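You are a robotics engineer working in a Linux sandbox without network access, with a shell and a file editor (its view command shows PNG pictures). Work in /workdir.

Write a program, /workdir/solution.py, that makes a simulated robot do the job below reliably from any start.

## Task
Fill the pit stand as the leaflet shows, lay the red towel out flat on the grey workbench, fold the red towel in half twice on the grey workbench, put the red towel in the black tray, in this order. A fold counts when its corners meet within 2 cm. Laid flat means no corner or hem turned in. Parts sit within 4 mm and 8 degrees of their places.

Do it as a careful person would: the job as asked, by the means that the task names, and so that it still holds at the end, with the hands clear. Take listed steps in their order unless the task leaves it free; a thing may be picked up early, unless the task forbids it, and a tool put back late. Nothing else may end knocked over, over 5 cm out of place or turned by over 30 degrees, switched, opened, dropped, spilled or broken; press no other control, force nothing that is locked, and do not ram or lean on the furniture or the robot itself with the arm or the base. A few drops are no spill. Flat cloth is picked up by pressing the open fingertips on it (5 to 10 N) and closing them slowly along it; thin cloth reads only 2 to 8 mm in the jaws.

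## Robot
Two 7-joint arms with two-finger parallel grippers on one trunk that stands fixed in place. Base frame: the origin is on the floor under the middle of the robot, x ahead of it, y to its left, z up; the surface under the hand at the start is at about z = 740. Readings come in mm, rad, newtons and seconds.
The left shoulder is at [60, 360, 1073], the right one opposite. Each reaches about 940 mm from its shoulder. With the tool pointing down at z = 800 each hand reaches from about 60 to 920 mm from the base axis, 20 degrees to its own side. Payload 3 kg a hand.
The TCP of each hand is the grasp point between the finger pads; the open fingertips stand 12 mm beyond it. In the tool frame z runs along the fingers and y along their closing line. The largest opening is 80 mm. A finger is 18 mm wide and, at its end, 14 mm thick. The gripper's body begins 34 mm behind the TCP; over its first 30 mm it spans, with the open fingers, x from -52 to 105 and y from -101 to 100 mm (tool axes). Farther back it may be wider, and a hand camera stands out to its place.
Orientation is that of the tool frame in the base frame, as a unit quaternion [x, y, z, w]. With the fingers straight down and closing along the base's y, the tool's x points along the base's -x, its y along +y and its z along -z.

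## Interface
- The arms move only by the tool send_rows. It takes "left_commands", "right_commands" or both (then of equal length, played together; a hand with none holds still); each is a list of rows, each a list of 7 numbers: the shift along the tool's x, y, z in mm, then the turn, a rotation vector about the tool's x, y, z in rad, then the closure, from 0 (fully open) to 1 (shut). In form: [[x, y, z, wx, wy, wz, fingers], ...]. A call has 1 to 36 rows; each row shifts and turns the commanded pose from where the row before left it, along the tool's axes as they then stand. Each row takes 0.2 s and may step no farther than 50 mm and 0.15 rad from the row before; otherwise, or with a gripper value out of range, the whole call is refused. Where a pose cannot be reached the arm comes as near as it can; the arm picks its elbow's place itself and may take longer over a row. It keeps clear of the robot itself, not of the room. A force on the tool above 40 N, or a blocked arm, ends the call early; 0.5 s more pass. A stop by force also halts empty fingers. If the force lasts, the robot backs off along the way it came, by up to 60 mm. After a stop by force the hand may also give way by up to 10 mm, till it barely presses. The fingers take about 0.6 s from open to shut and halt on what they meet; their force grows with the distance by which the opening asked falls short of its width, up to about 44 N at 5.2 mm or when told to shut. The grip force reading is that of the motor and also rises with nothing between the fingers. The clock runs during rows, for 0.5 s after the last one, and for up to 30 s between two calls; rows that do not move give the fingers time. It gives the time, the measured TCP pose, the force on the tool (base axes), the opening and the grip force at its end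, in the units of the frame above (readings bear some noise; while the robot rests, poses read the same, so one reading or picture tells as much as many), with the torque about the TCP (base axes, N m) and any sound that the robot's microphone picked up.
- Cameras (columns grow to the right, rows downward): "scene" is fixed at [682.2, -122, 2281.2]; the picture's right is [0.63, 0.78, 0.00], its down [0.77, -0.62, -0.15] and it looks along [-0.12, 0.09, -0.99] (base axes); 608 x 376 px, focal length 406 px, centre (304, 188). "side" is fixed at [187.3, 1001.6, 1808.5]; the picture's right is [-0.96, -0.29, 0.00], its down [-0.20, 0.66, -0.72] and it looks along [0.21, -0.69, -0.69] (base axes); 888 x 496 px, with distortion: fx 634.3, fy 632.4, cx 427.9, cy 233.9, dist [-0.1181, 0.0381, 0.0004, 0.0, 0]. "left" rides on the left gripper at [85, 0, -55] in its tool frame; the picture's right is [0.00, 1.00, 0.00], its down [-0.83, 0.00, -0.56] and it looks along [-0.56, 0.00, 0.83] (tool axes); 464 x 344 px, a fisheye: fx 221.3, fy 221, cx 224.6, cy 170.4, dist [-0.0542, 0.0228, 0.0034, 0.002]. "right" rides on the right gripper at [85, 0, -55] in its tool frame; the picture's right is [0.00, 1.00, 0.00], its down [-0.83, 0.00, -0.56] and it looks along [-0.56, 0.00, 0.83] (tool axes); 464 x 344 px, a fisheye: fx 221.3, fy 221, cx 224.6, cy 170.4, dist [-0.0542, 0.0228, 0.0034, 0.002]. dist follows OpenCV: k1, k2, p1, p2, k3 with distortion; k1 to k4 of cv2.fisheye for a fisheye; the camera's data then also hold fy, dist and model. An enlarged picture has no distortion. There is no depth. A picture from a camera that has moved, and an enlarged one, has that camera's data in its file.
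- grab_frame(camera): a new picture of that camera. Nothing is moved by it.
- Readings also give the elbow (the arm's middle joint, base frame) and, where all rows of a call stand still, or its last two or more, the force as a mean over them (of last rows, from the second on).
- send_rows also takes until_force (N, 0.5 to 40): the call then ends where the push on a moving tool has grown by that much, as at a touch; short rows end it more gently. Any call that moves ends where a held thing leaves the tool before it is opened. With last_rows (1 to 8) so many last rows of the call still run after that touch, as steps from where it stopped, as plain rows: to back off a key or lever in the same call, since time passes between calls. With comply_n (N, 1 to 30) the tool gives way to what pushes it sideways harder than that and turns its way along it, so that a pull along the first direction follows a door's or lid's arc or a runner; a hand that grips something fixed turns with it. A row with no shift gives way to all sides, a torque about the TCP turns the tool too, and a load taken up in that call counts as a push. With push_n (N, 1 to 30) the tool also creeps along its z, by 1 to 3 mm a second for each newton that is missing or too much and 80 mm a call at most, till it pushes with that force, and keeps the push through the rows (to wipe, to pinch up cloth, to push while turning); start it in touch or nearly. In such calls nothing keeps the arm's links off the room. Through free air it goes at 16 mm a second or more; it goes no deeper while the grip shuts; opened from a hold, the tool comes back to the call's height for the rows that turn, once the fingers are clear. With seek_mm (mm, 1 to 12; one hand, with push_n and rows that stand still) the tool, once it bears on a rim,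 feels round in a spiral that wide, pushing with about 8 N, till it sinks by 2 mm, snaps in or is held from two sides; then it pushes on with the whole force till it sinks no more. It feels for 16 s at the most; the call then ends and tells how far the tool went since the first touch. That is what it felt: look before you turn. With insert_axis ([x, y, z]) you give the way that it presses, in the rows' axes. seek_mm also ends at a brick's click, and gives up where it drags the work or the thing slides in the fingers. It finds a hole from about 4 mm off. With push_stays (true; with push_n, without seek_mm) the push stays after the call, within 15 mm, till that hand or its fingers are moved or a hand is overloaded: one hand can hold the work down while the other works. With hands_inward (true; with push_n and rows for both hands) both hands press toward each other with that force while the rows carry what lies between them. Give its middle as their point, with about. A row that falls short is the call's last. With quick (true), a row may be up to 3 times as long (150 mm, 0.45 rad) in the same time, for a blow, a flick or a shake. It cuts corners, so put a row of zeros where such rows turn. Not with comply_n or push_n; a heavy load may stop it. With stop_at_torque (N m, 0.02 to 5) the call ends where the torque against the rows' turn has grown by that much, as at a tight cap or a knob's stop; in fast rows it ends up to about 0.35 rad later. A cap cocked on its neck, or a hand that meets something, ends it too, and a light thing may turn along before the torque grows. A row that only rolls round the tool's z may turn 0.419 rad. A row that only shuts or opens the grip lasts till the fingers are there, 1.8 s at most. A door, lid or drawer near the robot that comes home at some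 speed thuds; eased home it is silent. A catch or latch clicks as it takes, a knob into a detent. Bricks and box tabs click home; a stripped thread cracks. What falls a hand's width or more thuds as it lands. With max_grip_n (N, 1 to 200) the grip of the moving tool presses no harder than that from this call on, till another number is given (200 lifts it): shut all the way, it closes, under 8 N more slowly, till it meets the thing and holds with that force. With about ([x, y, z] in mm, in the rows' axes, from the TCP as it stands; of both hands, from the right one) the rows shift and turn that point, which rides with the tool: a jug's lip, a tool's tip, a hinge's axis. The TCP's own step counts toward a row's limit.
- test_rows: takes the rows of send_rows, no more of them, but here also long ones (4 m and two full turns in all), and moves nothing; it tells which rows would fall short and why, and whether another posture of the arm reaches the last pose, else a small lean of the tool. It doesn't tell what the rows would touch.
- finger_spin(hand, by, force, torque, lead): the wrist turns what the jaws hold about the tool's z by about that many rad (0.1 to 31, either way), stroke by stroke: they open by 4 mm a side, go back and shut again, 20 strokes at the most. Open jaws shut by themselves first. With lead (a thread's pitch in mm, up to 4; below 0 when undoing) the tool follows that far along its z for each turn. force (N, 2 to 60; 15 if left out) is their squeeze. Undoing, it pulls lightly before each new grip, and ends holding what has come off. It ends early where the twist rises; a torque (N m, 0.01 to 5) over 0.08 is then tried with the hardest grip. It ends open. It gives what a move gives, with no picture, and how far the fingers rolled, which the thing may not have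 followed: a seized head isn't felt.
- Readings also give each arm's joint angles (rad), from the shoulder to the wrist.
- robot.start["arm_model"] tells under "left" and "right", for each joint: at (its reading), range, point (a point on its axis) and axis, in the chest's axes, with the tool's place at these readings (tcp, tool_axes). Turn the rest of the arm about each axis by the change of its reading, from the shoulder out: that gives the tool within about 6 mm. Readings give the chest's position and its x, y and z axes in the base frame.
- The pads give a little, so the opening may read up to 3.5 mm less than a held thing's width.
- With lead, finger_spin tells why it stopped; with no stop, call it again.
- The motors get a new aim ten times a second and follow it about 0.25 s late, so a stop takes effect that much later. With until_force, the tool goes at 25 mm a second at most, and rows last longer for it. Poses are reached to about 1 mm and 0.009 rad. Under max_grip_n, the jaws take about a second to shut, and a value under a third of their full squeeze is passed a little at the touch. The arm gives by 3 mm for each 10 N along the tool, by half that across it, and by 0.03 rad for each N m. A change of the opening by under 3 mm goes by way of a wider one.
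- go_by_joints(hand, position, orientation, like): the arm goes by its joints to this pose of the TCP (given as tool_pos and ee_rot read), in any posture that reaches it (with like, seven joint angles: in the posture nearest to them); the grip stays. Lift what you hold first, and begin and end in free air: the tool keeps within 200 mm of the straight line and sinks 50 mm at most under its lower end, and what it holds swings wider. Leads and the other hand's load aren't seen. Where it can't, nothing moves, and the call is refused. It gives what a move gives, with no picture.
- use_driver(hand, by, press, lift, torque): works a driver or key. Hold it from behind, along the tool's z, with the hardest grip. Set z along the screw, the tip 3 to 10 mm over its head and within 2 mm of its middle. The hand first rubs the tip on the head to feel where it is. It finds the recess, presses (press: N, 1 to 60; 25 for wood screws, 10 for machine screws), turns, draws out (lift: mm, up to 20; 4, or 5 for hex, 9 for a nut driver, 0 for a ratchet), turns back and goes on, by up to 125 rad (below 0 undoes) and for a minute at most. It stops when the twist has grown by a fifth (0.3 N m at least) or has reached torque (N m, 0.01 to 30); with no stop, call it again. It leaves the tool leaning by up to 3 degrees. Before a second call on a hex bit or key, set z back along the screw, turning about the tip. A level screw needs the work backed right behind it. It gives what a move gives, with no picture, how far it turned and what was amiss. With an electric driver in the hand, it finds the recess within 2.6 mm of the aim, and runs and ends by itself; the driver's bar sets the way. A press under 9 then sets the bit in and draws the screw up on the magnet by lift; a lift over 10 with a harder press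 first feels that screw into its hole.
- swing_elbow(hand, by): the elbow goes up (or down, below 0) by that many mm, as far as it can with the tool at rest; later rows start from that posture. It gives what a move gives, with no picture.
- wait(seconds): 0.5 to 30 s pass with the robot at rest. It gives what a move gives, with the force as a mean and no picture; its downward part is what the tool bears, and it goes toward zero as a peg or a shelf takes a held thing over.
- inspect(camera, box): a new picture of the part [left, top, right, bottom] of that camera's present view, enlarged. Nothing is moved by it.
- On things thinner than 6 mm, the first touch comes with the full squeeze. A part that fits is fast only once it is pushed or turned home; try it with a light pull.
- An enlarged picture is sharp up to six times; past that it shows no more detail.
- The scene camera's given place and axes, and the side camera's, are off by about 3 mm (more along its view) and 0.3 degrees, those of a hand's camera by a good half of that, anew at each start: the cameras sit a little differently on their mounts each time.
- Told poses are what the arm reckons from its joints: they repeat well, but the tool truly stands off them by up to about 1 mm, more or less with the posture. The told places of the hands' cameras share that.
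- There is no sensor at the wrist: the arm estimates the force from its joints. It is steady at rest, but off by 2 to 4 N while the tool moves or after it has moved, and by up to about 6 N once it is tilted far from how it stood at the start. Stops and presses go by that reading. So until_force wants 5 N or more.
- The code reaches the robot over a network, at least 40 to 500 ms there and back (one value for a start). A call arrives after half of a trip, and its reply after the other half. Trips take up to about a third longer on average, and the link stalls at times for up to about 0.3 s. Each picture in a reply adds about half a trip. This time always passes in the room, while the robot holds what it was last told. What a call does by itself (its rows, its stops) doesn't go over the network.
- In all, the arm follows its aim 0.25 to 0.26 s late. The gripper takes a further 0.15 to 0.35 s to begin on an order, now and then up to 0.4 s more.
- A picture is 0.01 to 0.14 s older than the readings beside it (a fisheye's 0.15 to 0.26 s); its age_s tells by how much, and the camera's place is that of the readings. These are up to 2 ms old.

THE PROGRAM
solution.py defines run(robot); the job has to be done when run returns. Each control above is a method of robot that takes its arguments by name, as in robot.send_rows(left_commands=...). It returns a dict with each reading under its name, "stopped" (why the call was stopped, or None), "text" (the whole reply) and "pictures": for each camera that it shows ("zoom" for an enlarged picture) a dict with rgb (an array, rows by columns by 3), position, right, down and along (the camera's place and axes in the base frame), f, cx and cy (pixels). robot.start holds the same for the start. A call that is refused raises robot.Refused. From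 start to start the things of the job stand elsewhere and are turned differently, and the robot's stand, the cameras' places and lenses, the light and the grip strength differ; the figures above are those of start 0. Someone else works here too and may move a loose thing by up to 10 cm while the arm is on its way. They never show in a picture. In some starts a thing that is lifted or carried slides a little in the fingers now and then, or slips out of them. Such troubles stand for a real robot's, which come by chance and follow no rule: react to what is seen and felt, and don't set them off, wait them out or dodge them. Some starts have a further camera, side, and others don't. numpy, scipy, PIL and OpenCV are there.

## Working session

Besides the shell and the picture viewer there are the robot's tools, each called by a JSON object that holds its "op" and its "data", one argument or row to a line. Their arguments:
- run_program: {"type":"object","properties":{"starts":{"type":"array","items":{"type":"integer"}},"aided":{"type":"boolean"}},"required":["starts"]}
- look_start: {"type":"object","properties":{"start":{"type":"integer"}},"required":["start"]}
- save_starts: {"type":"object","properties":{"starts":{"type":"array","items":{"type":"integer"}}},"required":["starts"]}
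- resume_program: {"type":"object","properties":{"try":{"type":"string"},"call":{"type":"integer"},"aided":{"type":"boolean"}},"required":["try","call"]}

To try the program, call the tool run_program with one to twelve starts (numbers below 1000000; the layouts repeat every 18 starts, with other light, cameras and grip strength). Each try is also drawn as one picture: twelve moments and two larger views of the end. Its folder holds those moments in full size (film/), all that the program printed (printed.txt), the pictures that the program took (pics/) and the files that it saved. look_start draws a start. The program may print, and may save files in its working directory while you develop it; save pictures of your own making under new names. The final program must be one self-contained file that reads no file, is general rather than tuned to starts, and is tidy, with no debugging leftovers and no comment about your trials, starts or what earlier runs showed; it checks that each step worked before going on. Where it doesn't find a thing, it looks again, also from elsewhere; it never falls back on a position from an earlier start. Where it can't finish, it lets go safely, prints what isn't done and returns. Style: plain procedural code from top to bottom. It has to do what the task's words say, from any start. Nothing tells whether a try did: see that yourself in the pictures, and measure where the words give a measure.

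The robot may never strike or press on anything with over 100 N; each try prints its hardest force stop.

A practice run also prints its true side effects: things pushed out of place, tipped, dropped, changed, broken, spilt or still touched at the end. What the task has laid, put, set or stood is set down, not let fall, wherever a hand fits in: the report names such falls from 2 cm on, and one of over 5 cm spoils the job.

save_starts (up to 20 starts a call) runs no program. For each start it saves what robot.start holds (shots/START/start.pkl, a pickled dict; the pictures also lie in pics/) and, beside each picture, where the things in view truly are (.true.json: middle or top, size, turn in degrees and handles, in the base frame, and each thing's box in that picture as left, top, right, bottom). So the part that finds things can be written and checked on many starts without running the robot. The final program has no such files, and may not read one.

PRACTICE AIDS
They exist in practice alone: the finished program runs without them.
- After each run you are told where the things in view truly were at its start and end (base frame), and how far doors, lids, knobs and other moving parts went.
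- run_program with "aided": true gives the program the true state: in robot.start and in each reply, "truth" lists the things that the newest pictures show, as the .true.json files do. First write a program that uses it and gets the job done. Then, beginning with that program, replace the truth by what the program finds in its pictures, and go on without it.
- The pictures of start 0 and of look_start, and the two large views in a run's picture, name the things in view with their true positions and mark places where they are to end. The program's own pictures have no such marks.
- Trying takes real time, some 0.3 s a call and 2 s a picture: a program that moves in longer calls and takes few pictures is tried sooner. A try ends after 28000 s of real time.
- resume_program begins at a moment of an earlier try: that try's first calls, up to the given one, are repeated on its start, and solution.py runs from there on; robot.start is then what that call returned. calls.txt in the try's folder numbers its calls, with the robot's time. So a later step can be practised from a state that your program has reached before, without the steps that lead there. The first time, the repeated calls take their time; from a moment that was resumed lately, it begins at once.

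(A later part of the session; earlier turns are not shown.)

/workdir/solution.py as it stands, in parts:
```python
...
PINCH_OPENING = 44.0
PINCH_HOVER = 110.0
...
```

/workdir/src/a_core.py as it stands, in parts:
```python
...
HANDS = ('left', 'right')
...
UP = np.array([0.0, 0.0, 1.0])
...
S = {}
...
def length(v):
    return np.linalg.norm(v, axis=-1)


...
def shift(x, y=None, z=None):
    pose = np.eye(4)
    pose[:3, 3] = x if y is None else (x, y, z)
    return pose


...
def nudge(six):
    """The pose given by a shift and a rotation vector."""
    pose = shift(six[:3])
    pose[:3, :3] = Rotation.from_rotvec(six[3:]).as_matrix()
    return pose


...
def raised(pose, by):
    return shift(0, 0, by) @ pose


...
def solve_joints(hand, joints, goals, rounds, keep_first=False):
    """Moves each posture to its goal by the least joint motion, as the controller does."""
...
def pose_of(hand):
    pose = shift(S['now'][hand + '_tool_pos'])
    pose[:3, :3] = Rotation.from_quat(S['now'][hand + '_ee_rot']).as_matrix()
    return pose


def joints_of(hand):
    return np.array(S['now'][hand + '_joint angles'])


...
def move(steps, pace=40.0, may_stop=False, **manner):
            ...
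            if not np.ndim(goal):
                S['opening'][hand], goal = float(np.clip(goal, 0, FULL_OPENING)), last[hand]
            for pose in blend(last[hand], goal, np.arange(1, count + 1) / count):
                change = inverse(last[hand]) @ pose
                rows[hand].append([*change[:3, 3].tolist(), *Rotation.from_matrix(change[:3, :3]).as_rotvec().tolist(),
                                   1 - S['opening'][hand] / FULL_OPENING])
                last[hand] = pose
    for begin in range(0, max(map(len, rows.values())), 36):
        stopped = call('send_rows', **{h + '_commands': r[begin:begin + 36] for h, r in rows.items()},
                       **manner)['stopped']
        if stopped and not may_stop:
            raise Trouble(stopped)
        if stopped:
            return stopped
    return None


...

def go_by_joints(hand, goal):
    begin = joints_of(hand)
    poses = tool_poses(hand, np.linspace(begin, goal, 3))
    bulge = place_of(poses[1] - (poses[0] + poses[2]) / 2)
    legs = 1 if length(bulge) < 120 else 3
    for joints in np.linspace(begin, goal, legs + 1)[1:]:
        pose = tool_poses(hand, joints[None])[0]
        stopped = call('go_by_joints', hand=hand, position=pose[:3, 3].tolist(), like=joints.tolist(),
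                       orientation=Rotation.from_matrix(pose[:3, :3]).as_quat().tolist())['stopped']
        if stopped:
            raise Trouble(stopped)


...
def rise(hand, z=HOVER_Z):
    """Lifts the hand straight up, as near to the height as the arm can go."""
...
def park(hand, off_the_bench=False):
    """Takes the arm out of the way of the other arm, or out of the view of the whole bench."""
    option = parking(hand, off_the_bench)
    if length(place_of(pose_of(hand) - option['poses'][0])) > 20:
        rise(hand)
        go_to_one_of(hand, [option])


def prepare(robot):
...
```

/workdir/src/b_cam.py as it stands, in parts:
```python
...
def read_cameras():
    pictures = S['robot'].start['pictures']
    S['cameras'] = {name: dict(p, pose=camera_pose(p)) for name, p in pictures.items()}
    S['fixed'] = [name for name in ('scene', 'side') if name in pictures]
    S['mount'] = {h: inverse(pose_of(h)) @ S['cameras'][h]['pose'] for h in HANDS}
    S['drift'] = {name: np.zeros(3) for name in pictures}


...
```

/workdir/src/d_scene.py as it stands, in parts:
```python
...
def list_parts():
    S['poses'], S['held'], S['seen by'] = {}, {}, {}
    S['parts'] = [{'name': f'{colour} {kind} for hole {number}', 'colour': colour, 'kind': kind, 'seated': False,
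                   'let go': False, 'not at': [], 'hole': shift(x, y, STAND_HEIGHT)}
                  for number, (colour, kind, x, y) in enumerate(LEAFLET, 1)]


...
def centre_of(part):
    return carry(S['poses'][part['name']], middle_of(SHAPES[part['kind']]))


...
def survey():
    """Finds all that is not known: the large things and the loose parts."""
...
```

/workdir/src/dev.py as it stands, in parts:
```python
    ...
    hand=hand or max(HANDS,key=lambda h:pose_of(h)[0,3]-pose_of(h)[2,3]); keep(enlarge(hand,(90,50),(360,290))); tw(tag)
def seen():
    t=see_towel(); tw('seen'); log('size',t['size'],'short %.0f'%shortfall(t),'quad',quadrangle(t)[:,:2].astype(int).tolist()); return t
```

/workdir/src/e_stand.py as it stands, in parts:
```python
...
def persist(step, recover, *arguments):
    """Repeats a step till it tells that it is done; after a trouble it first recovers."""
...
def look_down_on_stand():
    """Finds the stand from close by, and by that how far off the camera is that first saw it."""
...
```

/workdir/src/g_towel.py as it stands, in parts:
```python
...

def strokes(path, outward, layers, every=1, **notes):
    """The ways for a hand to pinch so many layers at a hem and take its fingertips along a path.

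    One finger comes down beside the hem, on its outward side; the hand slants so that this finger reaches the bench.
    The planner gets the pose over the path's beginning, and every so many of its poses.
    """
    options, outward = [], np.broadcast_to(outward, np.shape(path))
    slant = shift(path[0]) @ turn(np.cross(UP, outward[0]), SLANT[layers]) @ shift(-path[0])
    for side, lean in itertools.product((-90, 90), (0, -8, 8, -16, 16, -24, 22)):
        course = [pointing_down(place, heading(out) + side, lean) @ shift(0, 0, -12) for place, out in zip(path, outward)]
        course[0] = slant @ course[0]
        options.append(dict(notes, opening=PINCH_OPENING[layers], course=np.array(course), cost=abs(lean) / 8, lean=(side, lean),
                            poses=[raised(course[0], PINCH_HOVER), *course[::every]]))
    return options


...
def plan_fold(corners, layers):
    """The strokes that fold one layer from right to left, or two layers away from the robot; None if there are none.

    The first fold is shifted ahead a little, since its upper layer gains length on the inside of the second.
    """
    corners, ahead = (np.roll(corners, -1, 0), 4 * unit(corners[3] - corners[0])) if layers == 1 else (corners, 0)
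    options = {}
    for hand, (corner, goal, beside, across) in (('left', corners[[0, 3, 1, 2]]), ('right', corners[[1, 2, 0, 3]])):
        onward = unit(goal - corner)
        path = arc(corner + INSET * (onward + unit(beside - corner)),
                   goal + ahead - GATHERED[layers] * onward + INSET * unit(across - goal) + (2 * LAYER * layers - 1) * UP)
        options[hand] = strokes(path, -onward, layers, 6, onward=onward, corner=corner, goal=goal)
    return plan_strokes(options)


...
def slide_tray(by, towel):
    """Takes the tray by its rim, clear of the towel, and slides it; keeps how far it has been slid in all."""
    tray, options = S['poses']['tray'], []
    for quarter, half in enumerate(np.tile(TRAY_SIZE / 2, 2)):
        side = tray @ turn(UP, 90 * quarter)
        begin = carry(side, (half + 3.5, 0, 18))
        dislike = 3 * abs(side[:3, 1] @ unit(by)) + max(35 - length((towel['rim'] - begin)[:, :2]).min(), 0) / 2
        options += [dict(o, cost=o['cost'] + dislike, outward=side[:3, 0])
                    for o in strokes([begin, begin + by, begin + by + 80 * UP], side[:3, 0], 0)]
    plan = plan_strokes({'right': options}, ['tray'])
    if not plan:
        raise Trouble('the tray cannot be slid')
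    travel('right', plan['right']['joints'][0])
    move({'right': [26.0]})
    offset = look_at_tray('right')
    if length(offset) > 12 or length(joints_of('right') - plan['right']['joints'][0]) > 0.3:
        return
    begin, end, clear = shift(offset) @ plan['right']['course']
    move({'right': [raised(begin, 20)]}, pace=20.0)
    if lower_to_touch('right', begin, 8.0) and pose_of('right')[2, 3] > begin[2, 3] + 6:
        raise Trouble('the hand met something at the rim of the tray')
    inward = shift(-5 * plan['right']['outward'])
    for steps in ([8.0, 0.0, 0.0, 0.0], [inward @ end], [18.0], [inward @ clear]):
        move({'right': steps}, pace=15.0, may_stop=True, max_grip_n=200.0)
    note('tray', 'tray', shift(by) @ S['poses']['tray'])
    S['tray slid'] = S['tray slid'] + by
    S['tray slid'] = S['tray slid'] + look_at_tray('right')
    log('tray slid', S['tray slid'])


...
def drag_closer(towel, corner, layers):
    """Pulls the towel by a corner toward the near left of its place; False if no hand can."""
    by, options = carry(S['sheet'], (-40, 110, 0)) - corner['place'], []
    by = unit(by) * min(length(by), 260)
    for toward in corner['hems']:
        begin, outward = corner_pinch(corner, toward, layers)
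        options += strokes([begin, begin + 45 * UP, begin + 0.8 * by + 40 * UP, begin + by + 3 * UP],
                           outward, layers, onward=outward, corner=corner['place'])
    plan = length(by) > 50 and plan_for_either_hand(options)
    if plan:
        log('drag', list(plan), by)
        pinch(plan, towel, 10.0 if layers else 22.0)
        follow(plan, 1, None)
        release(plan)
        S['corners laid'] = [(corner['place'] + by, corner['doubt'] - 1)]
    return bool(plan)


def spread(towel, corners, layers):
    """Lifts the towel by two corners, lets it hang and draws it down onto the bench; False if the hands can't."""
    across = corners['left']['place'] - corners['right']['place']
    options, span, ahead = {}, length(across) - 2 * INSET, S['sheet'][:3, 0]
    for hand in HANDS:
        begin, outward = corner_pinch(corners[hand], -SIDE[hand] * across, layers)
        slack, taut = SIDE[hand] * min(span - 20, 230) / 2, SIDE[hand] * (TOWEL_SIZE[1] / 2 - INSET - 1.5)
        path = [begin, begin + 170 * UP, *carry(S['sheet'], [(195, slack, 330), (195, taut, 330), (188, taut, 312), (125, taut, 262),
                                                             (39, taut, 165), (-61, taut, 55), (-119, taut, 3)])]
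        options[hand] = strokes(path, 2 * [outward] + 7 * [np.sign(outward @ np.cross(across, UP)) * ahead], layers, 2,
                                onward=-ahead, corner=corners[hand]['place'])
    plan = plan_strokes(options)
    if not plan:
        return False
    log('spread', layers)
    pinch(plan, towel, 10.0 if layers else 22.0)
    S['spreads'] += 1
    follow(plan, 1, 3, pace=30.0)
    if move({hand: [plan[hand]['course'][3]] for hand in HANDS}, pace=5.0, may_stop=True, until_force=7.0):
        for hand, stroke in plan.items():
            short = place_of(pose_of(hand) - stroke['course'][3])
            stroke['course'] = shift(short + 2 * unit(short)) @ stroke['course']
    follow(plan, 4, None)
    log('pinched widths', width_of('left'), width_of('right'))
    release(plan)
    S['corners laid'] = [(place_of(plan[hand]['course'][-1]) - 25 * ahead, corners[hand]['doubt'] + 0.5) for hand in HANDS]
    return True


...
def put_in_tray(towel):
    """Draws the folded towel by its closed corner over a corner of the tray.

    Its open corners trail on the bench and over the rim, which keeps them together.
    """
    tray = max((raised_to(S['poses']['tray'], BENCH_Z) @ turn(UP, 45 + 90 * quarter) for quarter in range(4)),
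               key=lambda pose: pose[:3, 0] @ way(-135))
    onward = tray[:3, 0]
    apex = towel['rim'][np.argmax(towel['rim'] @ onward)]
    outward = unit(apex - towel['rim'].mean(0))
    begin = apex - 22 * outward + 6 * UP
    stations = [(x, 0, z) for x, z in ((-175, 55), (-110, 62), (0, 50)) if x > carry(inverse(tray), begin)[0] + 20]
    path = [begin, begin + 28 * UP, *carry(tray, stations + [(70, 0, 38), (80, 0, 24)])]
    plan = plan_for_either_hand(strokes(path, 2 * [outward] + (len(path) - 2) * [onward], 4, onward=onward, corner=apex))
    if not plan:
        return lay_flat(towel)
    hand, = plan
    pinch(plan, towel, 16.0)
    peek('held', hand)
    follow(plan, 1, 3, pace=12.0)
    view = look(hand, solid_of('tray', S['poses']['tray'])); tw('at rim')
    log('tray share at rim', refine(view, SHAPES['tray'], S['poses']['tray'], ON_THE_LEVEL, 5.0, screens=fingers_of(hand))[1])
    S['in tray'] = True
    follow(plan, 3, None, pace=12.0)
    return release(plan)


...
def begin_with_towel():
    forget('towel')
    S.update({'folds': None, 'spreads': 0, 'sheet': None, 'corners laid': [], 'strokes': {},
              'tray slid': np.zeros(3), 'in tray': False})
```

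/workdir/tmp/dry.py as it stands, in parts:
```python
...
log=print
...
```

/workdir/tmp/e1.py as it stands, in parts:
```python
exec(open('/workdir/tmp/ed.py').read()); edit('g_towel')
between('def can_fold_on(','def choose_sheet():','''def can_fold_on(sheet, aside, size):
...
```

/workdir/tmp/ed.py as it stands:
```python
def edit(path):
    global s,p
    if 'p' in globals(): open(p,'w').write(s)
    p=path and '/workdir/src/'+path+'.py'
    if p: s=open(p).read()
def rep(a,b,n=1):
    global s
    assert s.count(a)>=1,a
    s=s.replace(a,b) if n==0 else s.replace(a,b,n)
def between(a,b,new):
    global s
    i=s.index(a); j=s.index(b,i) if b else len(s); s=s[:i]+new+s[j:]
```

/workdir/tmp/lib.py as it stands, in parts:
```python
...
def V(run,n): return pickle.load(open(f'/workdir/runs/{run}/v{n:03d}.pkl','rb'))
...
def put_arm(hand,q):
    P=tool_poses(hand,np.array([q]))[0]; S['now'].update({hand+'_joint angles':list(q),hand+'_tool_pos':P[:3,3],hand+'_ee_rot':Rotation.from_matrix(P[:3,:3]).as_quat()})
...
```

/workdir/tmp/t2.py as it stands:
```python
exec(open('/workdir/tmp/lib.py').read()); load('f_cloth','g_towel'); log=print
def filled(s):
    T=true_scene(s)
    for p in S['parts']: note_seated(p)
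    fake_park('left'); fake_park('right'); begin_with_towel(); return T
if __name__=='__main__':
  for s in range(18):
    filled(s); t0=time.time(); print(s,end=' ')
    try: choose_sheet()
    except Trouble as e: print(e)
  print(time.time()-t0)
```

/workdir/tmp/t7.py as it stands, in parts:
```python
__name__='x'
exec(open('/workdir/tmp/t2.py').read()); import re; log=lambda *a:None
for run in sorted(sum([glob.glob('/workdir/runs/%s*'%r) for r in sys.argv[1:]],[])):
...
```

```bash
cd /workdir && python3 - <<'E'
exec(open('/workdir/tmp/ed.py').read()); edit('dev')
between('def seen():',None,'''def dump():
    pickle.dump({k:v for k,v in S.items() if k not in('robot','now','cameras')},open('S%d.pkl'%S['ncall'],'wb'))
_tend=tend_towel
def tend_towel(): log('STEP'); dump(); return _tend()
''')
edit(None)
E
cat > src/x2.py <<'E'
def run(robot):
    prepare(robot); read_cameras(); list_parts()
    pickle.dump(robot.start,open('start.pkl','wb'))
    try:
        survey(); look_down_on_stand()
        for p in S['parts'][:5]:
            if centre_of(p)[1]<S['poses']['bench'][1,3]+215: persist(seat_part,free_hands,p)
        begin_with_towel(); persist(tend_towel,set_towel_down); log('DONE')
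    except Exception as e: log(traceback.format_exc()); print(repr(e))
E
./mk a_core b_cam c_fit d_scene e_stand f_cloth g_towel dev x2; cat tmp/dry.py
```

```text
# dry.py RUN VIEW : runs solution.py's run() offline up to the first motion
import sys,pickle
src=open('/workdir/solution.py').read(); exec(src)
run_,n=sys.argv[1],int(sys.argv[2]); v=pickle.load(open(f'/workdir/runs/{run_}/v{n:03d}.pkl','rb'))
log=print
def resume(r):
    class R: Refused=KeyError; start=pickle.load(open('/workdir/shots/%d/start.pkl'%(int(run_.split('start')[1])%18),'rb'))
    prepare(R); read_cameras(); list_parts(); S['now'].update(v['now']); S['lasttruth']=v['truth']
def clear_charts(): yield v
def call(*a,**k): print('first motion',a); raise SystemExit
run(None)
```

```bash
cd /workdir && cat > tmp/fake.py <<'E'
__name__='x'
exec(open('/workdir/tmp/t2.py').read())
peek=tw=lambda *a:None
def call(control,**a):
    if control=='go_by_joints': put_arm(a['hand'],a['like'])
    elif control=='send_rows':
        for h in HANDS:
            for r in a.get(h+'_commands',[]):
                assert length(r[:3])<=50 and length(r[3:6])<=.15,r
                g=pose_of(h)@nudge(r[:6]); q,ok=solve_joints(h,joints_of(h)[None],g[None],5); put_arm(h,q[0]); S['now'][h+'_width']=max(80*(1-r[6]),4)
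                if not ok[0] or (q<S['arms'][h]['low']-.06).any() or (q>S['arms'][h]['high']+.06).any(): print('LIMIT',h,q)
    else: raise Exception(control)
    return {'stopped':None}
corner_shift=lambda h,t,c,e:e
def look(*a): return None
def refine(*a,**k): return a[2],.8
look_at_tray=lambda h:np.zeros(3)
find_tray=lambda v:np.zeros(3)
run=sys.argv[1]; seq=[int(n) for n in sys.argv[2:]]
def clear_views():
    for h in HANDS: rise(h)
    park('left'); park('right',True); yield V(run,seq.pop(0))
filled(int(run.split('start')[1])%18)
while seq: print('--',seq[0]); print(tend_towel())
E
tmp/vl 021_start23;  tmp/vl 019_start20; 
```

```text
1l 2r 3s 4l 5l 6l 7l 8l 9l 10l 11l 12l 13l 14l 15l 16l 17l 18l 19l 20l 21l 22l 23l 24l 25s [seen] 26r 27r 28s [seen] 29l 30r 31l 32r 33s [seen] 34l 35r 36l 37r 38r [pinched] 39l 40r 41r [mid] 42r [end] 43s [seen] 44l 45r 46l 47r 48r [pinched] 49l 50r 51r [mid] 52r [end] 
1l 2r 3s 4s 5l 6s [seen] 7r 8r 9s [seen] 10r 11r 12s [seen] 13r 14r 15s [seen] 16l 17r 18l 19r 20s [seen] 21l 22r 23l 24r 25s [mid] 26s [end] 27s [seen] 28r 29r 30s [mid] 31s [end] 32s [seen] 
```

```bash
cd /workdir && ls tmp/fake.py && OMP_NUM_THREADS=1 python3 tmp/fake.py 021_start23 25 28 33 43 2>&1 | tail -30 | cut -c1-220
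```

```text
tmp/fake.py
-- 25
size [222.79 235.57] short 64
sheet (30, 12) 0 [-190. -140.    5.] 0 aside 150.0 room 73 hand 31
tray slid [   0. -150.    0.]
False
-- 28
size [222.93 235.61] short 64
pairs [(np.float64(2.3), array([ 739, -134]), array([ 793, -375])), (np.float64(4.5), array([ 739, -134]), array([ 578, -316])), (np.float64(5.2), array([ 578, -316]), array([ 793, -375]))]
spread 1
pinched [('left', (90, 22), np.float64(765.3351644359011), 4), ('right', (90, 0), np.float64(766.9321813421095), 4)]
pinched widths 4 4
LIMIT right [[ 1.21 -0.1  -0.92  3.   -0.38  0.21  2.24]]
LIMIT right [[ 1.13 -0.19 -0.88  3.   -0.51  0.3   2.32]]
False
-- 33
size [298.02 319.54] short 7
pinched [('left', (-90, 8), np.float64(766.7187388609357), 4), ('right', (-90, 0), np.float64(766.9321813421107), 4)]
False
-- 43
size [149.75 320.4 ] short 4
size [-148.27  160.63] short 4
pairs [(np.float64(2.4), array([591,  93]), array([ 633, -216])), (np.float64(3.2), array([591,  93]), array([ 493, -237])), (np.float64(3.3), array([591,  93]), array([447,  70]))]
spread 0
pinched [('left', (90, 0), np.float64(778.9999999999702), 4), ('right', (90, -8), np.float64(778.669114337179), 4)]
pinched widths 4 4
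False
```

```bash
cd /workdir && cat > tmp/e1.py <<'E'
exec(open('/workdir/tmp/ed.py').read()); edit('g_towel')
rep("def strokes(path, outward, layers, every=1, **notes):","def strokes(path, outward, onward, layers, every=1, **notes):")
rep("The planner gets the pose over the path's beginning, and every so many of its poses.","In the end it leaves onward and upward. The planner gets only every so many poses of the path.")
rep('''        options.append(dict(notes, opening=PINCH_OPENING[layers], course=np.array(course), cost=abs(lean) / 8, lean=(side, lean),
                            poses=[raised(course[0], PINCH_HOVER), *course[::every]]))''','''        poses = [raised(course[0], PINCH_HOVER), *course[::every], shift(22 * onward + 80 * UP) @ course[-1]]
        options.append(dict(notes, opening=PINCH_OPENING[layers], course=np.array(course), onward=onward, lean=(side, lean),
                            poses=poses, cost=abs(lean) / 8))''')
rep("strokes(path, -onward, layers, 6, onward=onward, corner","strokes(path, -onward, onward, layers, 6, corner")
rep('''        options += [dict(o, cost=o['cost'] + dislike, outward=side[:3, 0])
                    for o in strokes([begin, begin + by, begin + by + 80 * UP], side[:3, 0], 0)]''','''        options += [dict(o, cost=o['cost'] + dislike, outward=side[:3, 0])
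                    for o in strokes([begin, begin + by], side[:3, 0], np.zeros(3), 0)]''')
rep("begin, end, clear = shift(offset)","begin, end = shift(offset)")
rep("[18.0], [inward @ clear]","[18.0], [inward @ raised(end, 80)]")
rep("outward, layers, onward=outward, corner","outward, outward, layers, corner")
rep(''' * ahead], layers, 2,
                                onward=-ahead, corner''',''' * ahead],
                                -ahead, layers, 2, corner''')
rep("[onward], 4, onward=onward, corner","[onward], onward, 4, corner")
edit(None)
E
python3 tmp/e1.py; export OMP_NUM_THREADS=1; python3 tmp/t2.py | awk '{printf "%s | ", $0} NR%2==0{print ""}' & python3 tmp/fake.py 021_start23 25 28 33 2>&1 | tail -8 | cut -c1-120 > tmp/o1; wait; cat tmp/o1; ./mk a_core b_cam c_fit d_scene e_stand f_cloth g_towel dev x2
```

```text
0 sheet (30, 12) 0 [-190. -130.    5.] 0 aside 100.0 room 73 hand 35 | 1 sheet (30, 12) 0 [-220.  -80.    5.] 0 aside 20.0 room 43 hand 37 | 
2 sheet (30, 12) 0 [-220. -100.    5.] 0 aside 40.0 room 43 hand 34 | 3 sheet (30, 12) 0 [-190. -140.    5.] 0 aside 90.0 room 73 hand 35 | 
4 sheet (30, 12) 0 [-190. -130.    5.] 0 aside 70.0 room 73 hand 35 | 5 sheet (30, 12) 0 [-190. -140.    5.] 0 aside 150.0 room 73 hand 31 | 
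6 sheet (30, 12) 0 [-190.  -90.    5.] 0 aside 80.0 room 64 hand 38 | 7 sheet (30, 12) 0 [-190. -120.    5.] 0 aside 200.0 room 73 hand 30 | 
8 sheet (30, 12) 0 [-220. -140.    5.] 0 aside 170.0 room 43 hand 64 | 9 sheet (30, 12) 0 [-190. -150.    5.] 0 aside 160.0 room 73 hand 35 | 
10 sheet (30, 12) 0 [-175. -150.    5.] 8 aside 110.0 room 68 hand 13 | 11 sheet (30, 12) 0 [-190.  -90.    5.] 0 aside 60.0 room 64 hand 34 | 
12 sheet (30, 12) 0 [-205. -130.    5.] 0 aside 160.0 room 58 hand 32 | 13 sheet (30, 12) 0 [-190. -120.    5.] 0 aside 50.0 room 73 hand 30 | 
14 sheet (30, 12) 0 [-205. -140.    5.] 0 aside 80.0 room 58 hand 32 | 15 sheet (14, 8) 5 [-220. -110.    5.] 8 aside 170.0 room 23 hand -3 | 
16 sheet (30, 12) 0 [-190. -110.    5.] 0 aside 80.0 room 73 hand 36 | 17 sheet (30, 12) 0 [-160. -130.    5.] 8 aside 150.0 room 76 hand 31 | 
1.7793066501617432 | spread 1
pinched [('left', (90, 22), np.float64(765.3351644359207), 4), ('right', (90, 0), np.float64(766.9321813421061), 4)]
pinched widths 4 4
False
-- 33
size [298.02 319.54] short 7
pinched [('left', (-90, 8), np.float64(766.7187388609357), 4), ('right', (-90, -8), np.float64(766.7187388609414), 4)]
False
```

{"op": "run_program", "data": {
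  "starts": [38,39,40,41,63,50],
  "aided": true
}}

```text
start 38: the program ran to its end; ended at 383 s after 294 calls; force stops 0; side effects: none; picture: runs/025_start38/film.png
truly, at the start (base frame, mm): pit stand middle [446.0, 336.0, 751.0], turned -101.0 degrees; red oil tube middle [754.0, 160.0, 779.0], turned -25.0 degrees; yellow oil tube middle [591.0, 508.0, 779.0], turned -92.0 degrees; green oil tube middle [744.0, 327.0, 779.0], turned 42.0 degrees; hard case battery middle [530.0, 484.0, 769.0], turned -163.0 degrees; hard case battery middle [687.0, 141.0, 769.0], turned -6.0 degrees; purple nut driver middle [596.0, 290.0, 754.0], turned -90.0 degrees; orange nut driver middle [596.0, 386.0, 754.0], turned -90.0 degrees; teal nut driver middle [596.0, 194.0, 754.0], turned -90.0 degrees; pink nut driver middle [596.0, 338.0, 754.0], turned -90.0 degrees; silver nut driver middle [596.0, 242.0, 754.0], turned -90.0 degrees; red towel middle [778.0, -360.0, 759.0], its own corners [[755.0, -336.0, 743.0], [670.0, -404.0, 743.0], [888.0, -458.0, 744.0], [825.0, -216.0, 744.0]], 38% lying open; grey workbench top [770.0, 40.0, 740.0], turned 90.0 degrees; towel tray top [489.0, -333.0, 744.0], turned -89.0 degrees; pit kit board middle [630.0, 290.0, 743.0], turned -90.0 degrees; black tray middle [489.0, -333.0, 755.0], turned -89.0 degrees
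truly, at the end (base frame, mm): pit stand middle [446.0, 336.0, 751.0], turned -101.0 degrees; red oil tube middle [486.0, 407.0, 784.0], turned 61.0 degrees; yellow oil tube middle [591.0, 508.0, 779.0], turned -92.0 degrees; green oil tube middle [744.0, 327.0, 779.0], turned 42.0 degrees; hard case battery middle [530.0, 484.0, 769.0], turned -163.0 degrees; hard case battery middle [463.0, 286.0, 774.0], turned 79.0 degrees; purple nut driver middle [596.0, 290.0, 754.0], turned -90.0 degrees; orange nut driver middle [596.0, 386.0, 754.0], turned -90.0 degrees; teal nut driver middle [596.0, 194.0, 754.0], turned -90.0 degrees; pink nut driver middle [596.0, 338.0, 754.0], turned -90.0 degrees; silver nut driver middle [596.0, 242.0, 754.0], turned -90.0 degrees; red towel middle [471.0, -343.0, 757.0], its own corners [[542.0, -270.0, 747.0], [543.0, -251.0, 747.0], [541.0, -249.0, 754.0], [413.0, -383.0, 781.0]], 28% lying open; grey workbench top [770.0, 40.0, 740.0], turned 90.0 degrees; towel tray top [476.0, -340.0, 744.0], turned -88.0 degrees; black tray middle [476.0, -340.0, 755.0], turned -88.0 degrees

start 39: the program ran to its end; ended at 371 s after 217 calls; force stops 0; side effects: none; picture: runs/025_start39/film.png
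truly, at the start (base frame, mm): pit stand middle [326.0, 386.0, 751.0], turned -86.0 degrees; red oil tube middle [520.0, 205.0, 779.0], turned -15.0 degrees; yellow oil tube middle [646.0, 307.0, 779.0], turned 105.0 degrees; green oil tube middle [576.0, 413.0, 785.0], turned -38.0 degrees; hard case battery middle [683.0, 374.0, 769.0], turned 145.0 degrees; hard case battery middle [410.0, 178.0, 769.0], turned -75.0 degrees; purple nut driver middle [496.0, 340.0, 754.0], turned -90.0 degrees; orange nut driver middle [496.0, 436.0, 754.0], turned -90.0 degrees; teal nut driver middle [496.0, 244.0, 754.0], turned -90.0 degrees; pink nut driver middle [496.0, 388.0, 754.0], turned -90.0 degrees; silver nut driver middle [496.0, 292.0, 754.0], turned -90.0 degrees; red towel middle [699.0, -229.0, 759.0], its own corners [[665.0, -208.0, 743.0], [618.0, -326.0, 743.0], [835.0, -288.0, 744.0], [668.0, -76.0, 744.0]], 42% lying open; grey workbench top [670.0, 90.0, 740.0], turned 90.0 degrees; towel tray top [393.0, -282.0, 744.0], turned -96.0 degrees; pit kit board middle [530.0, 340.0, 743.0], turned -90.0 degrees; orange t-shirt middle [670.0, 584.0, 775.0], its own corners (two of the hem, then the upper outer ends) [[675.0, 665.0, 742.0], [693.0, 589.0, 741.0], [572.0, 568.0, 741.0], [743.0, 645.0, 743.0]], the middle of its top edge [618.0, 492.0, 742.0], 17% lying open
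truly, at the end (base frame, mm): pit stand middle [326.0, 386.0, 751.0], turned -86.0 degrees; red oil tube middle [346.0, 466.0, 784.0], turned -85.0 degrees; yellow oil tube middle [646.0, 307.0, 779.0], turned 105.0 degrees; green oil tube middle [576.0, 413.0, 785.0], turned -38.0 degrees; hard case battery middle [683.0, 374.0, 769.0], turned 145.0 degrees; hard case battery middle [358.0, 304.0, 774.0], turned -86.0 degrees; purple nut driver middle [496.0, 340.0, 754.0], turned -90.0 degrees; orange nut driver middle [496.0, 436.0, 754.0], turned -90.0 degrees; teal nut driver middle [496.0, 244.0, 754.0], turned -90.0 degrees; pink nut driver middle [496.0, 388.0, 754.0], turned -90.0 degrees; silver nut driver middle [496.0, 292.0, 754.0], turned -90.0 degrees; red towel middle [390.0, -292.0, 756.0], its own corners [[472.0, -237.0, 747.0], [484.0, -218.0, 747.0], [483.0, -222.0, 758.0], [339.0, -301.0, 773.0]], 29% lying open; grey workbench top [670.0, 90.0, 740.0], turned 90.0 degrees; towel tray top [397.0, -282.0, 744.0], turned -95.0 degrees; black tray middle [397.0, -282.0, 755.0], turned -95.0 degrees

start 40: the program ran to its end; ended at 1454 s after 814 calls; force stops 7, the hardest at 58 N; side effects: none; picture: runs/025_start40/film.png
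truly, at the start (base frame, mm): pit stand middle [387.0, 262.0, 751.0], turned -97.0 degrees; red oil tube middle [724.0, 90.0, 779.0], turned 100.0 degrees; yellow oil tube middle [573.0, 404.0, 779.0], turned 76.0 degrees; green oil tube middle [717.0, 183.0, 779.0], turned -37.0 degrees; hard case battery middle [543.0, 86.0, 769.0], turned -61.0 degrees; hard case battery middle [718.0, 257.0, 769.0], turned 145.0 degrees; purple nut driver middle [546.0, 240.0, 754.0], turned -90.0 degrees; orange nut driver middle [546.0, 336.0, 754.0], turned -90.0 degrees; teal nut driver middle [546.0, 144.0, 754.0], turned -90.0 degrees; pink nut driver middle [546.0, 288.0, 754.0], turned -90.0 degrees; silver nut driver middle [546.0, 192.0, 754.0], turned -90.0 degrees; red towel middle [735.0, -366.0, 758.0], its own corners [[715.0, -350.0, 743.0], [627.0, -408.0, 743.0], [859.0, -451.0, 744.0], [787.0, -225.0, 744.0]], 36% lying open; grey workbench top [720.0, -10.0, 740.0], turned 90.0 degrees; towel tray top [435.0, -377.0, 744.0], turned -91.0 degrees; pit kit board middle [580.0, 240.0, 743.0], turned -90.0 degrees; black tray middle [435.0, -377.0, 755.0], turned -91.0 degrees
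truly, at the end (base frame, mm): pit stand middle [387.0, 262.0, 751.0], turned -97.0 degrees; red oil tube middle [422.0, 337.0, 784.0], turned 49.0 degrees; yellow oil tube middle [573.0, 404.0, 779.0], turned 76.0 degrees; green oil tube middle [412.0, 253.0, 784.0], turned -74.0 degrees; hard case battery middle [407.0, 213.0, 774.0], turned 83.0 degrees; hard case battery middle [718.0, 257.0, 769.0], turned 145.0 degrees; purple nut driver middle [546.0, 240.0, 754.0], turned -90.0 degrees; orange nut driver middle [546.0, 336.0, 754.0], turned -90.0 degrees; teal nut driver middle [546.0, 144.0, 754.0], turned -90.0 degrees; pink nut driver middle [546.0, 288.0, 754.0], turned -90.0 degrees; silver nut driver middle [546.0, 192.0, 754.0], turned -90.0 degrees; red towel middle [447.0, -93.0, 753.0], its own corners [[461.0, -19.0, 776.0], [359.0, -234.0, 758.0], [291.0, -48.0, 743.0], [577.0, -96.0, 749.0]], 43% lying open; grey workbench top [720.0, -10.0, 740.0], turned 90.0 degrees; towel tray top [414.0, -361.0, 744.0], turned -93.0 degrees; pit kit board middle [580.0, 240.0, 743.0], turned -90.0 degrees
Trouble('go_by_joints was refused: it found no way there; nothing moved')

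start 41: the program ran to its end; ended at 2355 s after 1373 calls; force stops 0; side effects: towel tray was pushed out of place; pit towel is still touched; picture: runs/025_start41/film.png
truly, at the start (base frame, mm): pit stand middle [332.0, 299.0, 751.0], turned -95.0 degrees; red oil tube middle [669.0, 175.0, 779.0], turned 86.0 degrees; yellow oil tube middle [480.0, 156.0, 779.0], turned 0.0 degrees; green oil tube middle [672.0, 223.0, 779.0], turned 12.0 degrees; hard case battery middle [586.0, 377.0, 775.0], turned -158.0 degrees; hard case battery middle [649.0, 355.0, 769.0], turned 6.0 degrees; purple nut driver middle [496.0, 290.0, 754.0], turned -90.0 degrees; orange nut driver middle [496.0, 386.0, 754.0], turned -90.0 degrees; teal nut driver middle [496.0, 194.0, 754.0], turned -90.0 degrees; pink nut driver middle [496.0, 338.0, 754.0], turned -90.0 degrees; silver nut driver middle [496.0, 242.0, 754.0], turned -90.0 degrees; red towel middle [686.0, -277.0, 758.0], its own corners [[669.0, -256.0, 743.0], [577.0, -317.0, 743.0], [793.0, -378.0, 743.0], [739.0, -134.0, 744.0]], 37% lying open; grey workbench top [670.0, 40.0, 740.0], turned 90.0 degrees; towel tray top [398.0, -271.0, 744.0], turned -80.0 degrees; pit kit board middle [530.0, 290.0, 743.0], turned -90.0 degrees; orange t-shirt middle [670.0, 534.0, 775.0], its own corners (two of the hem, then the upper outer ends) [[674.0, 615.0, 742.0], [693.0, 539.0, 741.0], [571.0, 518.0, 741.0], [743.0, 595.0, 743.0]], the middle of its top edge [617.0, 442.0, 742.0], 17% lying open
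truly, at the end (base frame, mm): pit stand middle [332.0, 299.0, 751.0], turned -95.0 degrees; red oil tube middle [364.0, 374.0, 784.0], turned -155.0 degrees; yellow oil tube middle [361.0, 332.0, 784.0], turned -172.0 degrees; green oil tube middle [358.0, 290.0, 784.0], turned 147.0 degrees; hard case battery middle [586.0, 377.0, 775.0], turned -158.0 degrees; hard case battery middle [649.0, 355.0, 769.0], turned 6.0 degrees; purple nut driver middle [496.0, 290.0, 754.0], turned -90.0 degrees; orange nut driver middle [496.0, 386.0, 754.0], turned -90.0 degrees; teal nut driver middle [496.0, 194.0, 754.0], turned -90.0 degrees; pink nut driver middle [496.0, 338.0, 754.0], turned -90.0 degrees; silver nut driver middle [496.0, 242.0, 754.0], turned -90.0 degrees; red towel middle [533.0, -22.0, 751.0], its own corners [[610.0, 41.0, 758.0], [605.0, 40.0, 750.0], [603.0, 34.0, 742.0], [597.0, 30.0, 764.0]], 24% lying open; grey workbench top [670.0, 40.0, 740.0], turned 90.0 degrees; towel tray top [397.0, -419.0, 744.0], turned -80.0 degrees; pit kit board middle [530.0, 290.0, 743.0], turned -90.0 degrees; pit stand leaflet middle [835.0, 201.0, 873.0], turned -95.0 degrees
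Trouble('the fingers do not catch the towel')

start 63: the program ran to its end; ended at 892 s after 566 calls; force stops 0; side effects: towel tray was pushed out of place; picture: runs/025_start63/film.png
truly, at the start (base frame, mm): pit stand middle [355.0, 290.0, 751.0], turned -90.0 degrees; red oil tube middle [630.0, 122.0, 779.0], turned 15.0 degrees; yellow oil tube middle [665.0, 214.0, 779.0], turned 144.0 degrees; green oil tube middle [678.0, 304.0, 779.0], turned 95.0 degrees; hard case battery middle [275.0, 328.0, 769.0], turned 21.0 degrees; hard case battery middle [681.0, 389.0, 769.0], turned 72.0 degrees; purple nut driver middle [496.0, 290.0, 754.0], turned -90.0 degrees; orange nut driver middle [496.0, 386.0, 754.0], turned -90.0 degrees; teal nut driver middle [496.0, 194.0, 754.0], turned -90.0 degrees; pink nut driver middle [496.0, 338.0, 754.0], turned -90.0 degrees; silver nut driver middle [496.0, 242.0, 754.0], turned -90.0 degrees; red towel middle [686.0, -309.0, 758.0], its own corners [[666.0, -287.0, 743.0], [573.0, -346.0, 743.0], [814.0, -394.0, 744.0], [749.0, -175.0, 744.0]], 37% lying open; grey workbench top [670.0, 40.0, 740.0], turned 90.0 degrees; towel tray top [395.0, -267.0, 744.0], turned -87.0 degrees; black tray middle [395.0, -267.0, 755.0], turned -87.0 degrees; pit kit board middle [530.0, 290.0, 743.0], turned -90.0 degrees
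truly, at the end (base frame, mm): pit stand middle [355.0, 290.0, 751.0], turned -90.0 degrees; red oil tube middle [381.0, 368.0, 784.0], turned 124.0 degrees; yellow oil tube middle [381.0, 326.0, 784.0], turned 161.0 degrees; green oil tube middle [678.0, 304.0, 779.0], turned 95.0 degrees; hard case battery middle [275.0, 328.0, 769.0], turned 21.0 degrees; hard case battery middle [681.0, 389.0, 769.0], turned 72.0 degrees; purple nut driver middle [496.0, 290.0, 754.0], turned -90.0 degrees; orange nut driver middle [496.0, 386.0, 754.0], turned -90.0 degrees; teal nut driver middle [496.0, 194.0, 754.0], turned -90.0 degrees; pink nut driver middle [496.0, 338.0, 754.0], turned -90.0 degrees; silver nut driver middle [496.0, 242.0, 754.0], turned -90.0 degrees; red towel middle [433.0, -228.0, 767.0], its own corners [[526.0, -176.0, 750.0], [535.0, -240.0, 780.0], [521.0, -239.0, 752.0], [520.0, -248.0, 749.0]], 27% lying open; grey workbench top [670.0, 40.0, 740.0], turned 90.0 degrees; towel tray top [415.0, -328.0, 744.0], turned -94.0 degrees; black tray middle [415.0, -328.0, 755.0], turned -94.0 degrees
Trouble('the towel is no longer where it was')

start 50: the program ran to its end; ended at 953 s after 481 calls; force stops 0; side effects: towel tray was pushed out of place; picture: runs/025_start50/film.png
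truly, at the start (base frame, mm): pit stand middle [364.0, 344.0, 751.0], turned -94.0 degrees; red oil tube middle [275.0, 341.0, 779.0], turned 6.0 degrees; yellow oil tube middle [518.0, 111.0, 779.0], turned -44.0 degrees; green oil tube middle [676.0, 372.0, 779.0], turned -170.0 degrees; hard case battery middle [615.0, 252.0, 775.0], turned -147.0 degrees; hard case battery middle [646.0, 452.0, 769.0], turned 162.0 degrees; purple nut driver middle [496.0, 340.0, 754.0], turned -90.0 degrees; orange nut driver middle [496.0, 436.0, 754.0], turned -90.0 degrees; teal nut driver middle [496.0, 244.0, 754.0], turned -90.0 degrees; pink nut driver middle [496.0, 388.0, 754.0], turned -90.0 degrees; silver nut driver middle [496.0, 292.0, 754.0], turned -90.0 degrees; red towel middle [683.0, -316.0, 759.0], its own corners [[670.0, -287.0, 743.0], [573.0, -337.0, 743.0], [789.0, -418.0, 743.0], [758.0, -196.0, 745.0]], 34% lying open; grey workbench top [670.0, 90.0, 740.0], turned 90.0 degrees; towel tray top [397.0, -283.0, 744.0], turned -87.0 degrees; pit kit board middle [530.0, 340.0, 743.0], turned -90.0 degrees; black tray middle [397.0, -283.0, 755.0], turned -87.0 degrees
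truly, at the end (base frame, mm): pit stand middle [360.0, 344.0, 751.0], turned -95.0 degrees; red oil tube middle [275.0, 341.0, 779.0], turned 6.0 degrees; yellow oil tube middle [389.0, 378.0, 784.0], turned -50.0 degrees; green oil tube middle [676.0, 372.0, 779.0], turned -170.0 degrees; hard case battery middle [383.0, 296.0, 774.0], turned -94.0 degrees; hard case battery middle [646.0, 452.0, 769.0], turned 162.0 degrees; purple nut driver middle [496.0, 340.0, 754.0], turned -90.0 degrees; orange nut driver middle [496.0, 436.0, 754.0], turned -90.0 degrees; teal nut driver middle [496.0, 244.0, 754.0], turned -90.0 degrees; pink nut driver middle [496.0, 388.0, 754.0], turned -90.0 degrees; silver nut driver middle [496.0, 292.0, 754.0], turned -90.0 degrees; red towel middle [415.0, -61.0, 757.0], its own corners [[325.0, 95.0, 743.0], [369.0, -73.0, 747.0], [307.0, -201.0, 743.0], [388.0, -53.0, 757.0]], 36% lying open; grey workbench top [670.0, 90.0, 740.0], turned 90.0 degrees; towel tray top [399.0, -373.0, 744.0], turned -86.0 degrees; black tray middle [399.0, -373.0, 755.0], turned -86.0 degrees; pit kit board middle [530.0, 340.0, 743.0], turned -90.0 degrees
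Trouble('stopped in row 1 (right hand): the arm was blocked (forearm on something outside); the commanded pose is now the measured one')
```

```bash
cd /workdir; cat > tmp/tl <<'E'
#!/bin/bash
# tl RUN t0 t1 [more]
awk -v a=${2:-0} -v b=${3:-99999} '$1>=a && $1<=b' runs/$1/log.txt | grep -E "TOWEL seen|pinched \[\(|pinched w|pairs|drag|spread|size|tray s|sheet|TROUBLE|heard|stopped|DONE|${4:-XXX}" | grep -v 'view ' | sed -E 's/array//g; s/np.float[0-9]*//g; s/([0-9]\.[0-9][0-9])[0-9]+/\1/g; s/ +/ /g; s/, /,/g; s/[()]//g; s/\. / /g; s/\.\]/]/g' | tr -d "'" | cut -c1-170
E
tmp/tl 025_start38 0 999 corner; echo; tmp/tl 025_start39 0 999 corner
```

```text
 73.4 #37 >> send_rows stopped in row 11 left hand: the force on the tool changed by as much as was asked; the commanded pose now lies on the rows line,as far along as th
 100.3 #56 >> send_rows stopped in row 5 left hand: the force on the tool changed by as much as was asked; the commanded pose now lies on the rows line,as far along as th
 103.5 #57 >> send_rows stopped in row 4 left hand: it sank and bears again,or is held from two sides; the commanded pose is now the measured one
 113.2 #75 TOWEL seen 0.38 top 799.0 [[755,-336,743],[670,-404,743],[888,-458,744],[825,-216,744]] [109 139 180 225 244 250]
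 113.2 #75 size [224.7 235.9] short 66
 113.2 #75 sheet 30,12 0 [-205 -100 5] 0 aside 40.0 room 58 hand 32
 123.6 #78 tray share right 0.84 [-2.5 1.9 0 ]
 132.8 #85 tray share right 0.57 [4 1.3 0 ]
 132.8 #85 tray slid [ 4 -38.7 0 ]
 136.5 #99 TOWEL seen 0.38 top 799.0 [[755,-336,743],[670,-404,743],[888,-458,744],[825,-216,744]] [109 139 180 225 244 250]
 136.5 #99 size [224.7 236.2] short 66
 136.5 #99 pairs [2.6,[ 827,-213],[ 890,-453],5.8,[ 827,-213],[ 674,-399],6.6,[ 674,-399],[ 890,-453]]
 136.5 #99 drag [right] [-196.9 169.8 0 ]
 146.8 #104 corner right [-3 -3 0] misfit 0.00
 148.9 #106 corner right [-1 -1 0] misfit 0.01
 153.7 #107 pinched [right,90,0,754.8,6.8]
 173.7 #124 TOWEL seen 0.81 top 778.0 [[646,-284,743],[769,-431,743],[887,-162,746],[602,-44,743]] [192 244 270 294 308 421]
 173.7 #124 size [315.7 295.2] short 83
 173.7 #124 pairs [1.4,[605,-42],[ 888,-159],2.7,[ 888,-159],[ 771,-427],10.3,[605,-42],[ 607,-288]]
 173.7 #124 drag [right] [-85.4 94.3 0 ]
 181.5 #127 corner right [-2 -2 0] misfit 0.00
 183.1 #129 corner right [2 2 0] misfit 0.00
 188.0 #130 pinched [right,90,0,754.9,6.8]
 197.3 #147 TOWEL seen 0.88 top 774.0 [[576,-205,743],[751,-305,743],[805,-17,746],[499,47,743]] [202 264 293 296 313 433]
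 197.3 #147 size [324 294.8] short 74
 197.3 #147 pairs [0.3,[501,48],[806,-15],0.6,[806,-15],[501,48],3.0,[806,-15],[ 753,-300]]
 197.3 #147 spread 1
 213.1 #155 corner left [-1 -2 0] misfit 0.00
 213.1 #156 corner right [-1 -3 0] misfit 0.00
 215.1 #158 corner left [2 0 0] misfit 0.00
 215.1 #159 corner right [0 1 0] misfit 0.00
 220.1 #160 pinched [left,90,8,755.5,5.0,right,-90,-8,755.6,6.3]
 230.7 #163 pinched widths 4.9 4.9
 246.0 #183 TOWEL seen 0.98 top 754.0 [[677,99,746],[670,-220,746],[388,-217,744],[383,95,753]] [282 294 312 319 426 428]
 246.0 #183 size [296 319] short 7
 262.7 #190 corner left [-4 -2 0] misfit 0.00
 262.7 #191 corner right [-3 -2 0] misfit 0.00
 264.6 #193 corner left [-1 2 0] misfit 0.00
 264.6 #194 corner right [1 0 0] misfit 0.00
 269.8 #195 pinched [left,90,-8,755.5,4.9,right,-90,-8,756.0,5.9]
 274.7 #200 corner left [3 2 0] misfit 0.00
 274.7 #201 corner right [ 7 -8 0] misfit 0.00
 294.2 #226 TOWEL seen 0.53 top 759.0 [[684,80,743],[687,101,743],[397,113,753],[388,87,745]] [ 21 28 289 290 296 299]
 294.2 #226 size [300.9 167.2] short 11
 294.2 #226 size [4.9 7.7] short 11
 305.1 #232 corner left [-4 -5 0] misfit 0.01
 305.1 #233 corner right [-2 0 0] misfit 0.00
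 307.1 #235 corner left [-4 -6 0] misfit 0.05
 307.1 #236 corner right [ 0 -1 0] misfit 0.00
 312.1 #237 pinched [left,-90,22,756.9,6.1,right,90,8,756.6,12.1]
 317.1 #242 corner left [6 1 0] misfit 0.00
 317.1 #243 corner right [ 3 -4 0] misfit 0.00
 333.9 #266 TOWEL seen 0.28 top 786.0 [[677,78,743],[681,99,743],[678,104,756],[538,-18,774]] [ 6 21 26 169 185 186]
 333.9 #266 size [153 168] short 9
 333.9 #266 size [-143 8.5] short 9
 333.9 #266 size [5 8.5] short 9
 340.3 #269 corner right [-2 1 0] misfit 0.00
 342.0 #271 corner right [1 0 0] misfit 0.00
 347.4 #272 pinched [right,-90,0,763.0,16.2]
 352.3 #275 tray share at rim 0.86
 366.1 #281 TOWEL seen 0.28 top 790.0 [[547,-308,747],[548,-290,747],[546,-287,754],[417,-424,781]] [ 4 18 21 174 187 188]
 366.1 #281 size [157.1 170 ] short 9
 366.1 #281 size [-138.9 10.5] short 9
 366.1 #281 size [ 9.1 10.5] short 9
 370.9 #284 tray share right 0.63 [-8.9 -7.6 0 ]
 379.9 #291 tray share right 0.68 [-2.1 0.4 0 ]
 379.9 #291 tray slid [-2.1 0.4 0 ]
 382.9 #294 TOWEL seen 0.28 top 789.0 [[542,-270,747],[543,-251,747],[541,-249,754],[413,-383,781]] [ 3 19 21 171 185 185]
 382.9 #294 size [157.7 170.9] short 9
 382.9 #294 size [-138.3 11.4] short 9
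 382.9 #294 size [ 9.7 11.4] short 9
 382.9 #294 DONE

 76.2 #34 >> send_rows stopped in row 10 left hand: the force on the tool changed by as much as was asked; the commanded pose now lies on the rows line,as far along as th
 102.9 #53 >> send_rows stopped in row 5 left hand: the force on the tool changed by as much as was asked; the commanded pose now lies on the rows line,as far along as th
 110.8 #54 >> send_rows stopped in row 4 left hand: it sank and bears again,or is held from two sides; the commanded pose is now the measured one
 120.2 #66 TOWEL seen 0.42 top 804.0 [[665,-208,743],[618,-326,743],[835,-288,744],[668,-76,744]] [127 132 188 220 255 270]
 120.2 #66 size [214.1 261.8] short 81
 120.2 #66 sheet 30,12 0 [-175 -130 5] 0 aside 70.0 room 84 hand 30
 130.5 #69 tray share right 0.71 [1.3 1.5 0 ]
 140.8 #76 tray share right 0.72 [-0.1 0.4 -0 ]
 140.8 #76 tray slid [ -0.1 -69.6 -0 ]
 145.0 #84 TOWEL seen 0.42 top 804.0 [[665,-208,743],[618,-326,743],[835,-288,744],[668,-76,744]] [127 132 188 220 255 270]
 145.0 #84 size [213.9 261.7] short 80
 145.0 #84 pairs [3.1,[671,-77],[ 836,-285],6.7,[671,-77],[ 620,-326],7.3,[671,-77],[ 622,-286]]
 145.0 #84 spread 1
 160.5 #92 corner left [-2 0 0] misfit 0.00
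 160.5 #93 corner right [-3 0 0] misfit 0.00
 162.8 #95 corner left [0 0 0] misfit 0.00
 162.8 #96 corner right [0 1 0] misfit 0.00
 169.0 #97 pinched [left,90,0,755.1,5.4,right,90,-8,756.4,6.1]
 181.2 #100 pinched widths 5.0 5.0
 199.3 #114 TOWEL seen 1.0 top 753.0 [[594,125,743],[605,-194,747],[322,-200,745],[307,112,752]] [283 287 312 319 424 427]
 199.3 #114 size [297.5 319.9] short 9
 217.7 #123 corner left [-4 2 0] misfit 0.00
 217.7 #124 corner right [-2 0 0] misfit 0.00
 220.0 #126 corner left [-2 1 0] misfit 0.00
 220.0 #127 corner right [0 1 0] misfit 0.00
 226.2 #128 pinched [left,90,0,755.6,4.7,right,-90,-8,756.3,4.3]
 231.4 #133 corner left [6 0 0] misfit 0.00
 231.4 #134 corner right [ 14 -16 0] misfit 0.06
 261.9 #153 TOWEL seen 0.54 top 762.0 [[609,98,743],[618,126,743],[325,134,744],[313,103,746]] [ 29 33 286 293 296 306]
 261.9 #153 size [304.9 171.1] short 11
 261.9 #153 size [ 7.4 11.1] short 11
 274.2 #159 corner left [-1 3 0] misfit 0.00
 274.2 #160 corner right [0 5 0] misfit 0.00
 276.4 #162 corner left [-1 1 0] misfit 0.01
 276.4 #163 corner right [ 1 -2 0] misfit 0.00
 282.7 #164 pinched [left,-90,22,757.1,3.2,right,90,8,757.7,8.6]
 288.0 #169 corner left [ 7 -6 0] misfit 0.00
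 288.0 #170 corner right [ 8 -4 0] misfit 0.00
 308.8 #189 TOWEL seen 0.29 top 787.0 [[606,96,743],[615,124,743],[612,120,754],[485,11,771]] [ 5 25 29 148 167 172]
 308.8 #189 size [153 170] short 10
 308.8 #189 size [-144.5 10 ] short 10
 308.8 #189 size [ 4.3 10 ] short 10
 315.6 #192 corner right [-2 0 0] misfit 0.00
 317.5 #194 corner right [3 0 0] misfit 0.00
 324.4 #195 pinched [right,-90,-8,762.6,13.3]
 329.6 #198 tray share at rim 0.86
 353.3 #204 TOWEL seen 0.29 top 789.0 [[469,-307,747],[482,-288,747],[481,-293,758],[336,-372,773]] [ 5 18 23 148 165 168]
 353.3 #204 size [157.7 179.9] short 13
 353.3 #204 size [-139.7 19.9] short 13
 353.3 #204 size [ 9 19.9] short 13
 357.3 #207 tray share right 0.72 [1.6 0.1 0 ]
 367.4 #214 tray share right 0.85 [-0.3 0.8 -0 ]
 367.4 #214 tray slid [-0.3 0.8 -0 ]
 370.6 #217 TOWEL seen 0.29 top 789.0 [[472,-237,747],[484,-218,747],[483,-222,758],[339,-301,773]] [ 4 19 22 148 164 167]
 370.6 #217 size [156.4 178.9] short 12
 370.6 #217 size [-141 18.9] short 12
 370.6 #217 size [ 7.7 18.9] short 12
 370.6 #217 DONE
```

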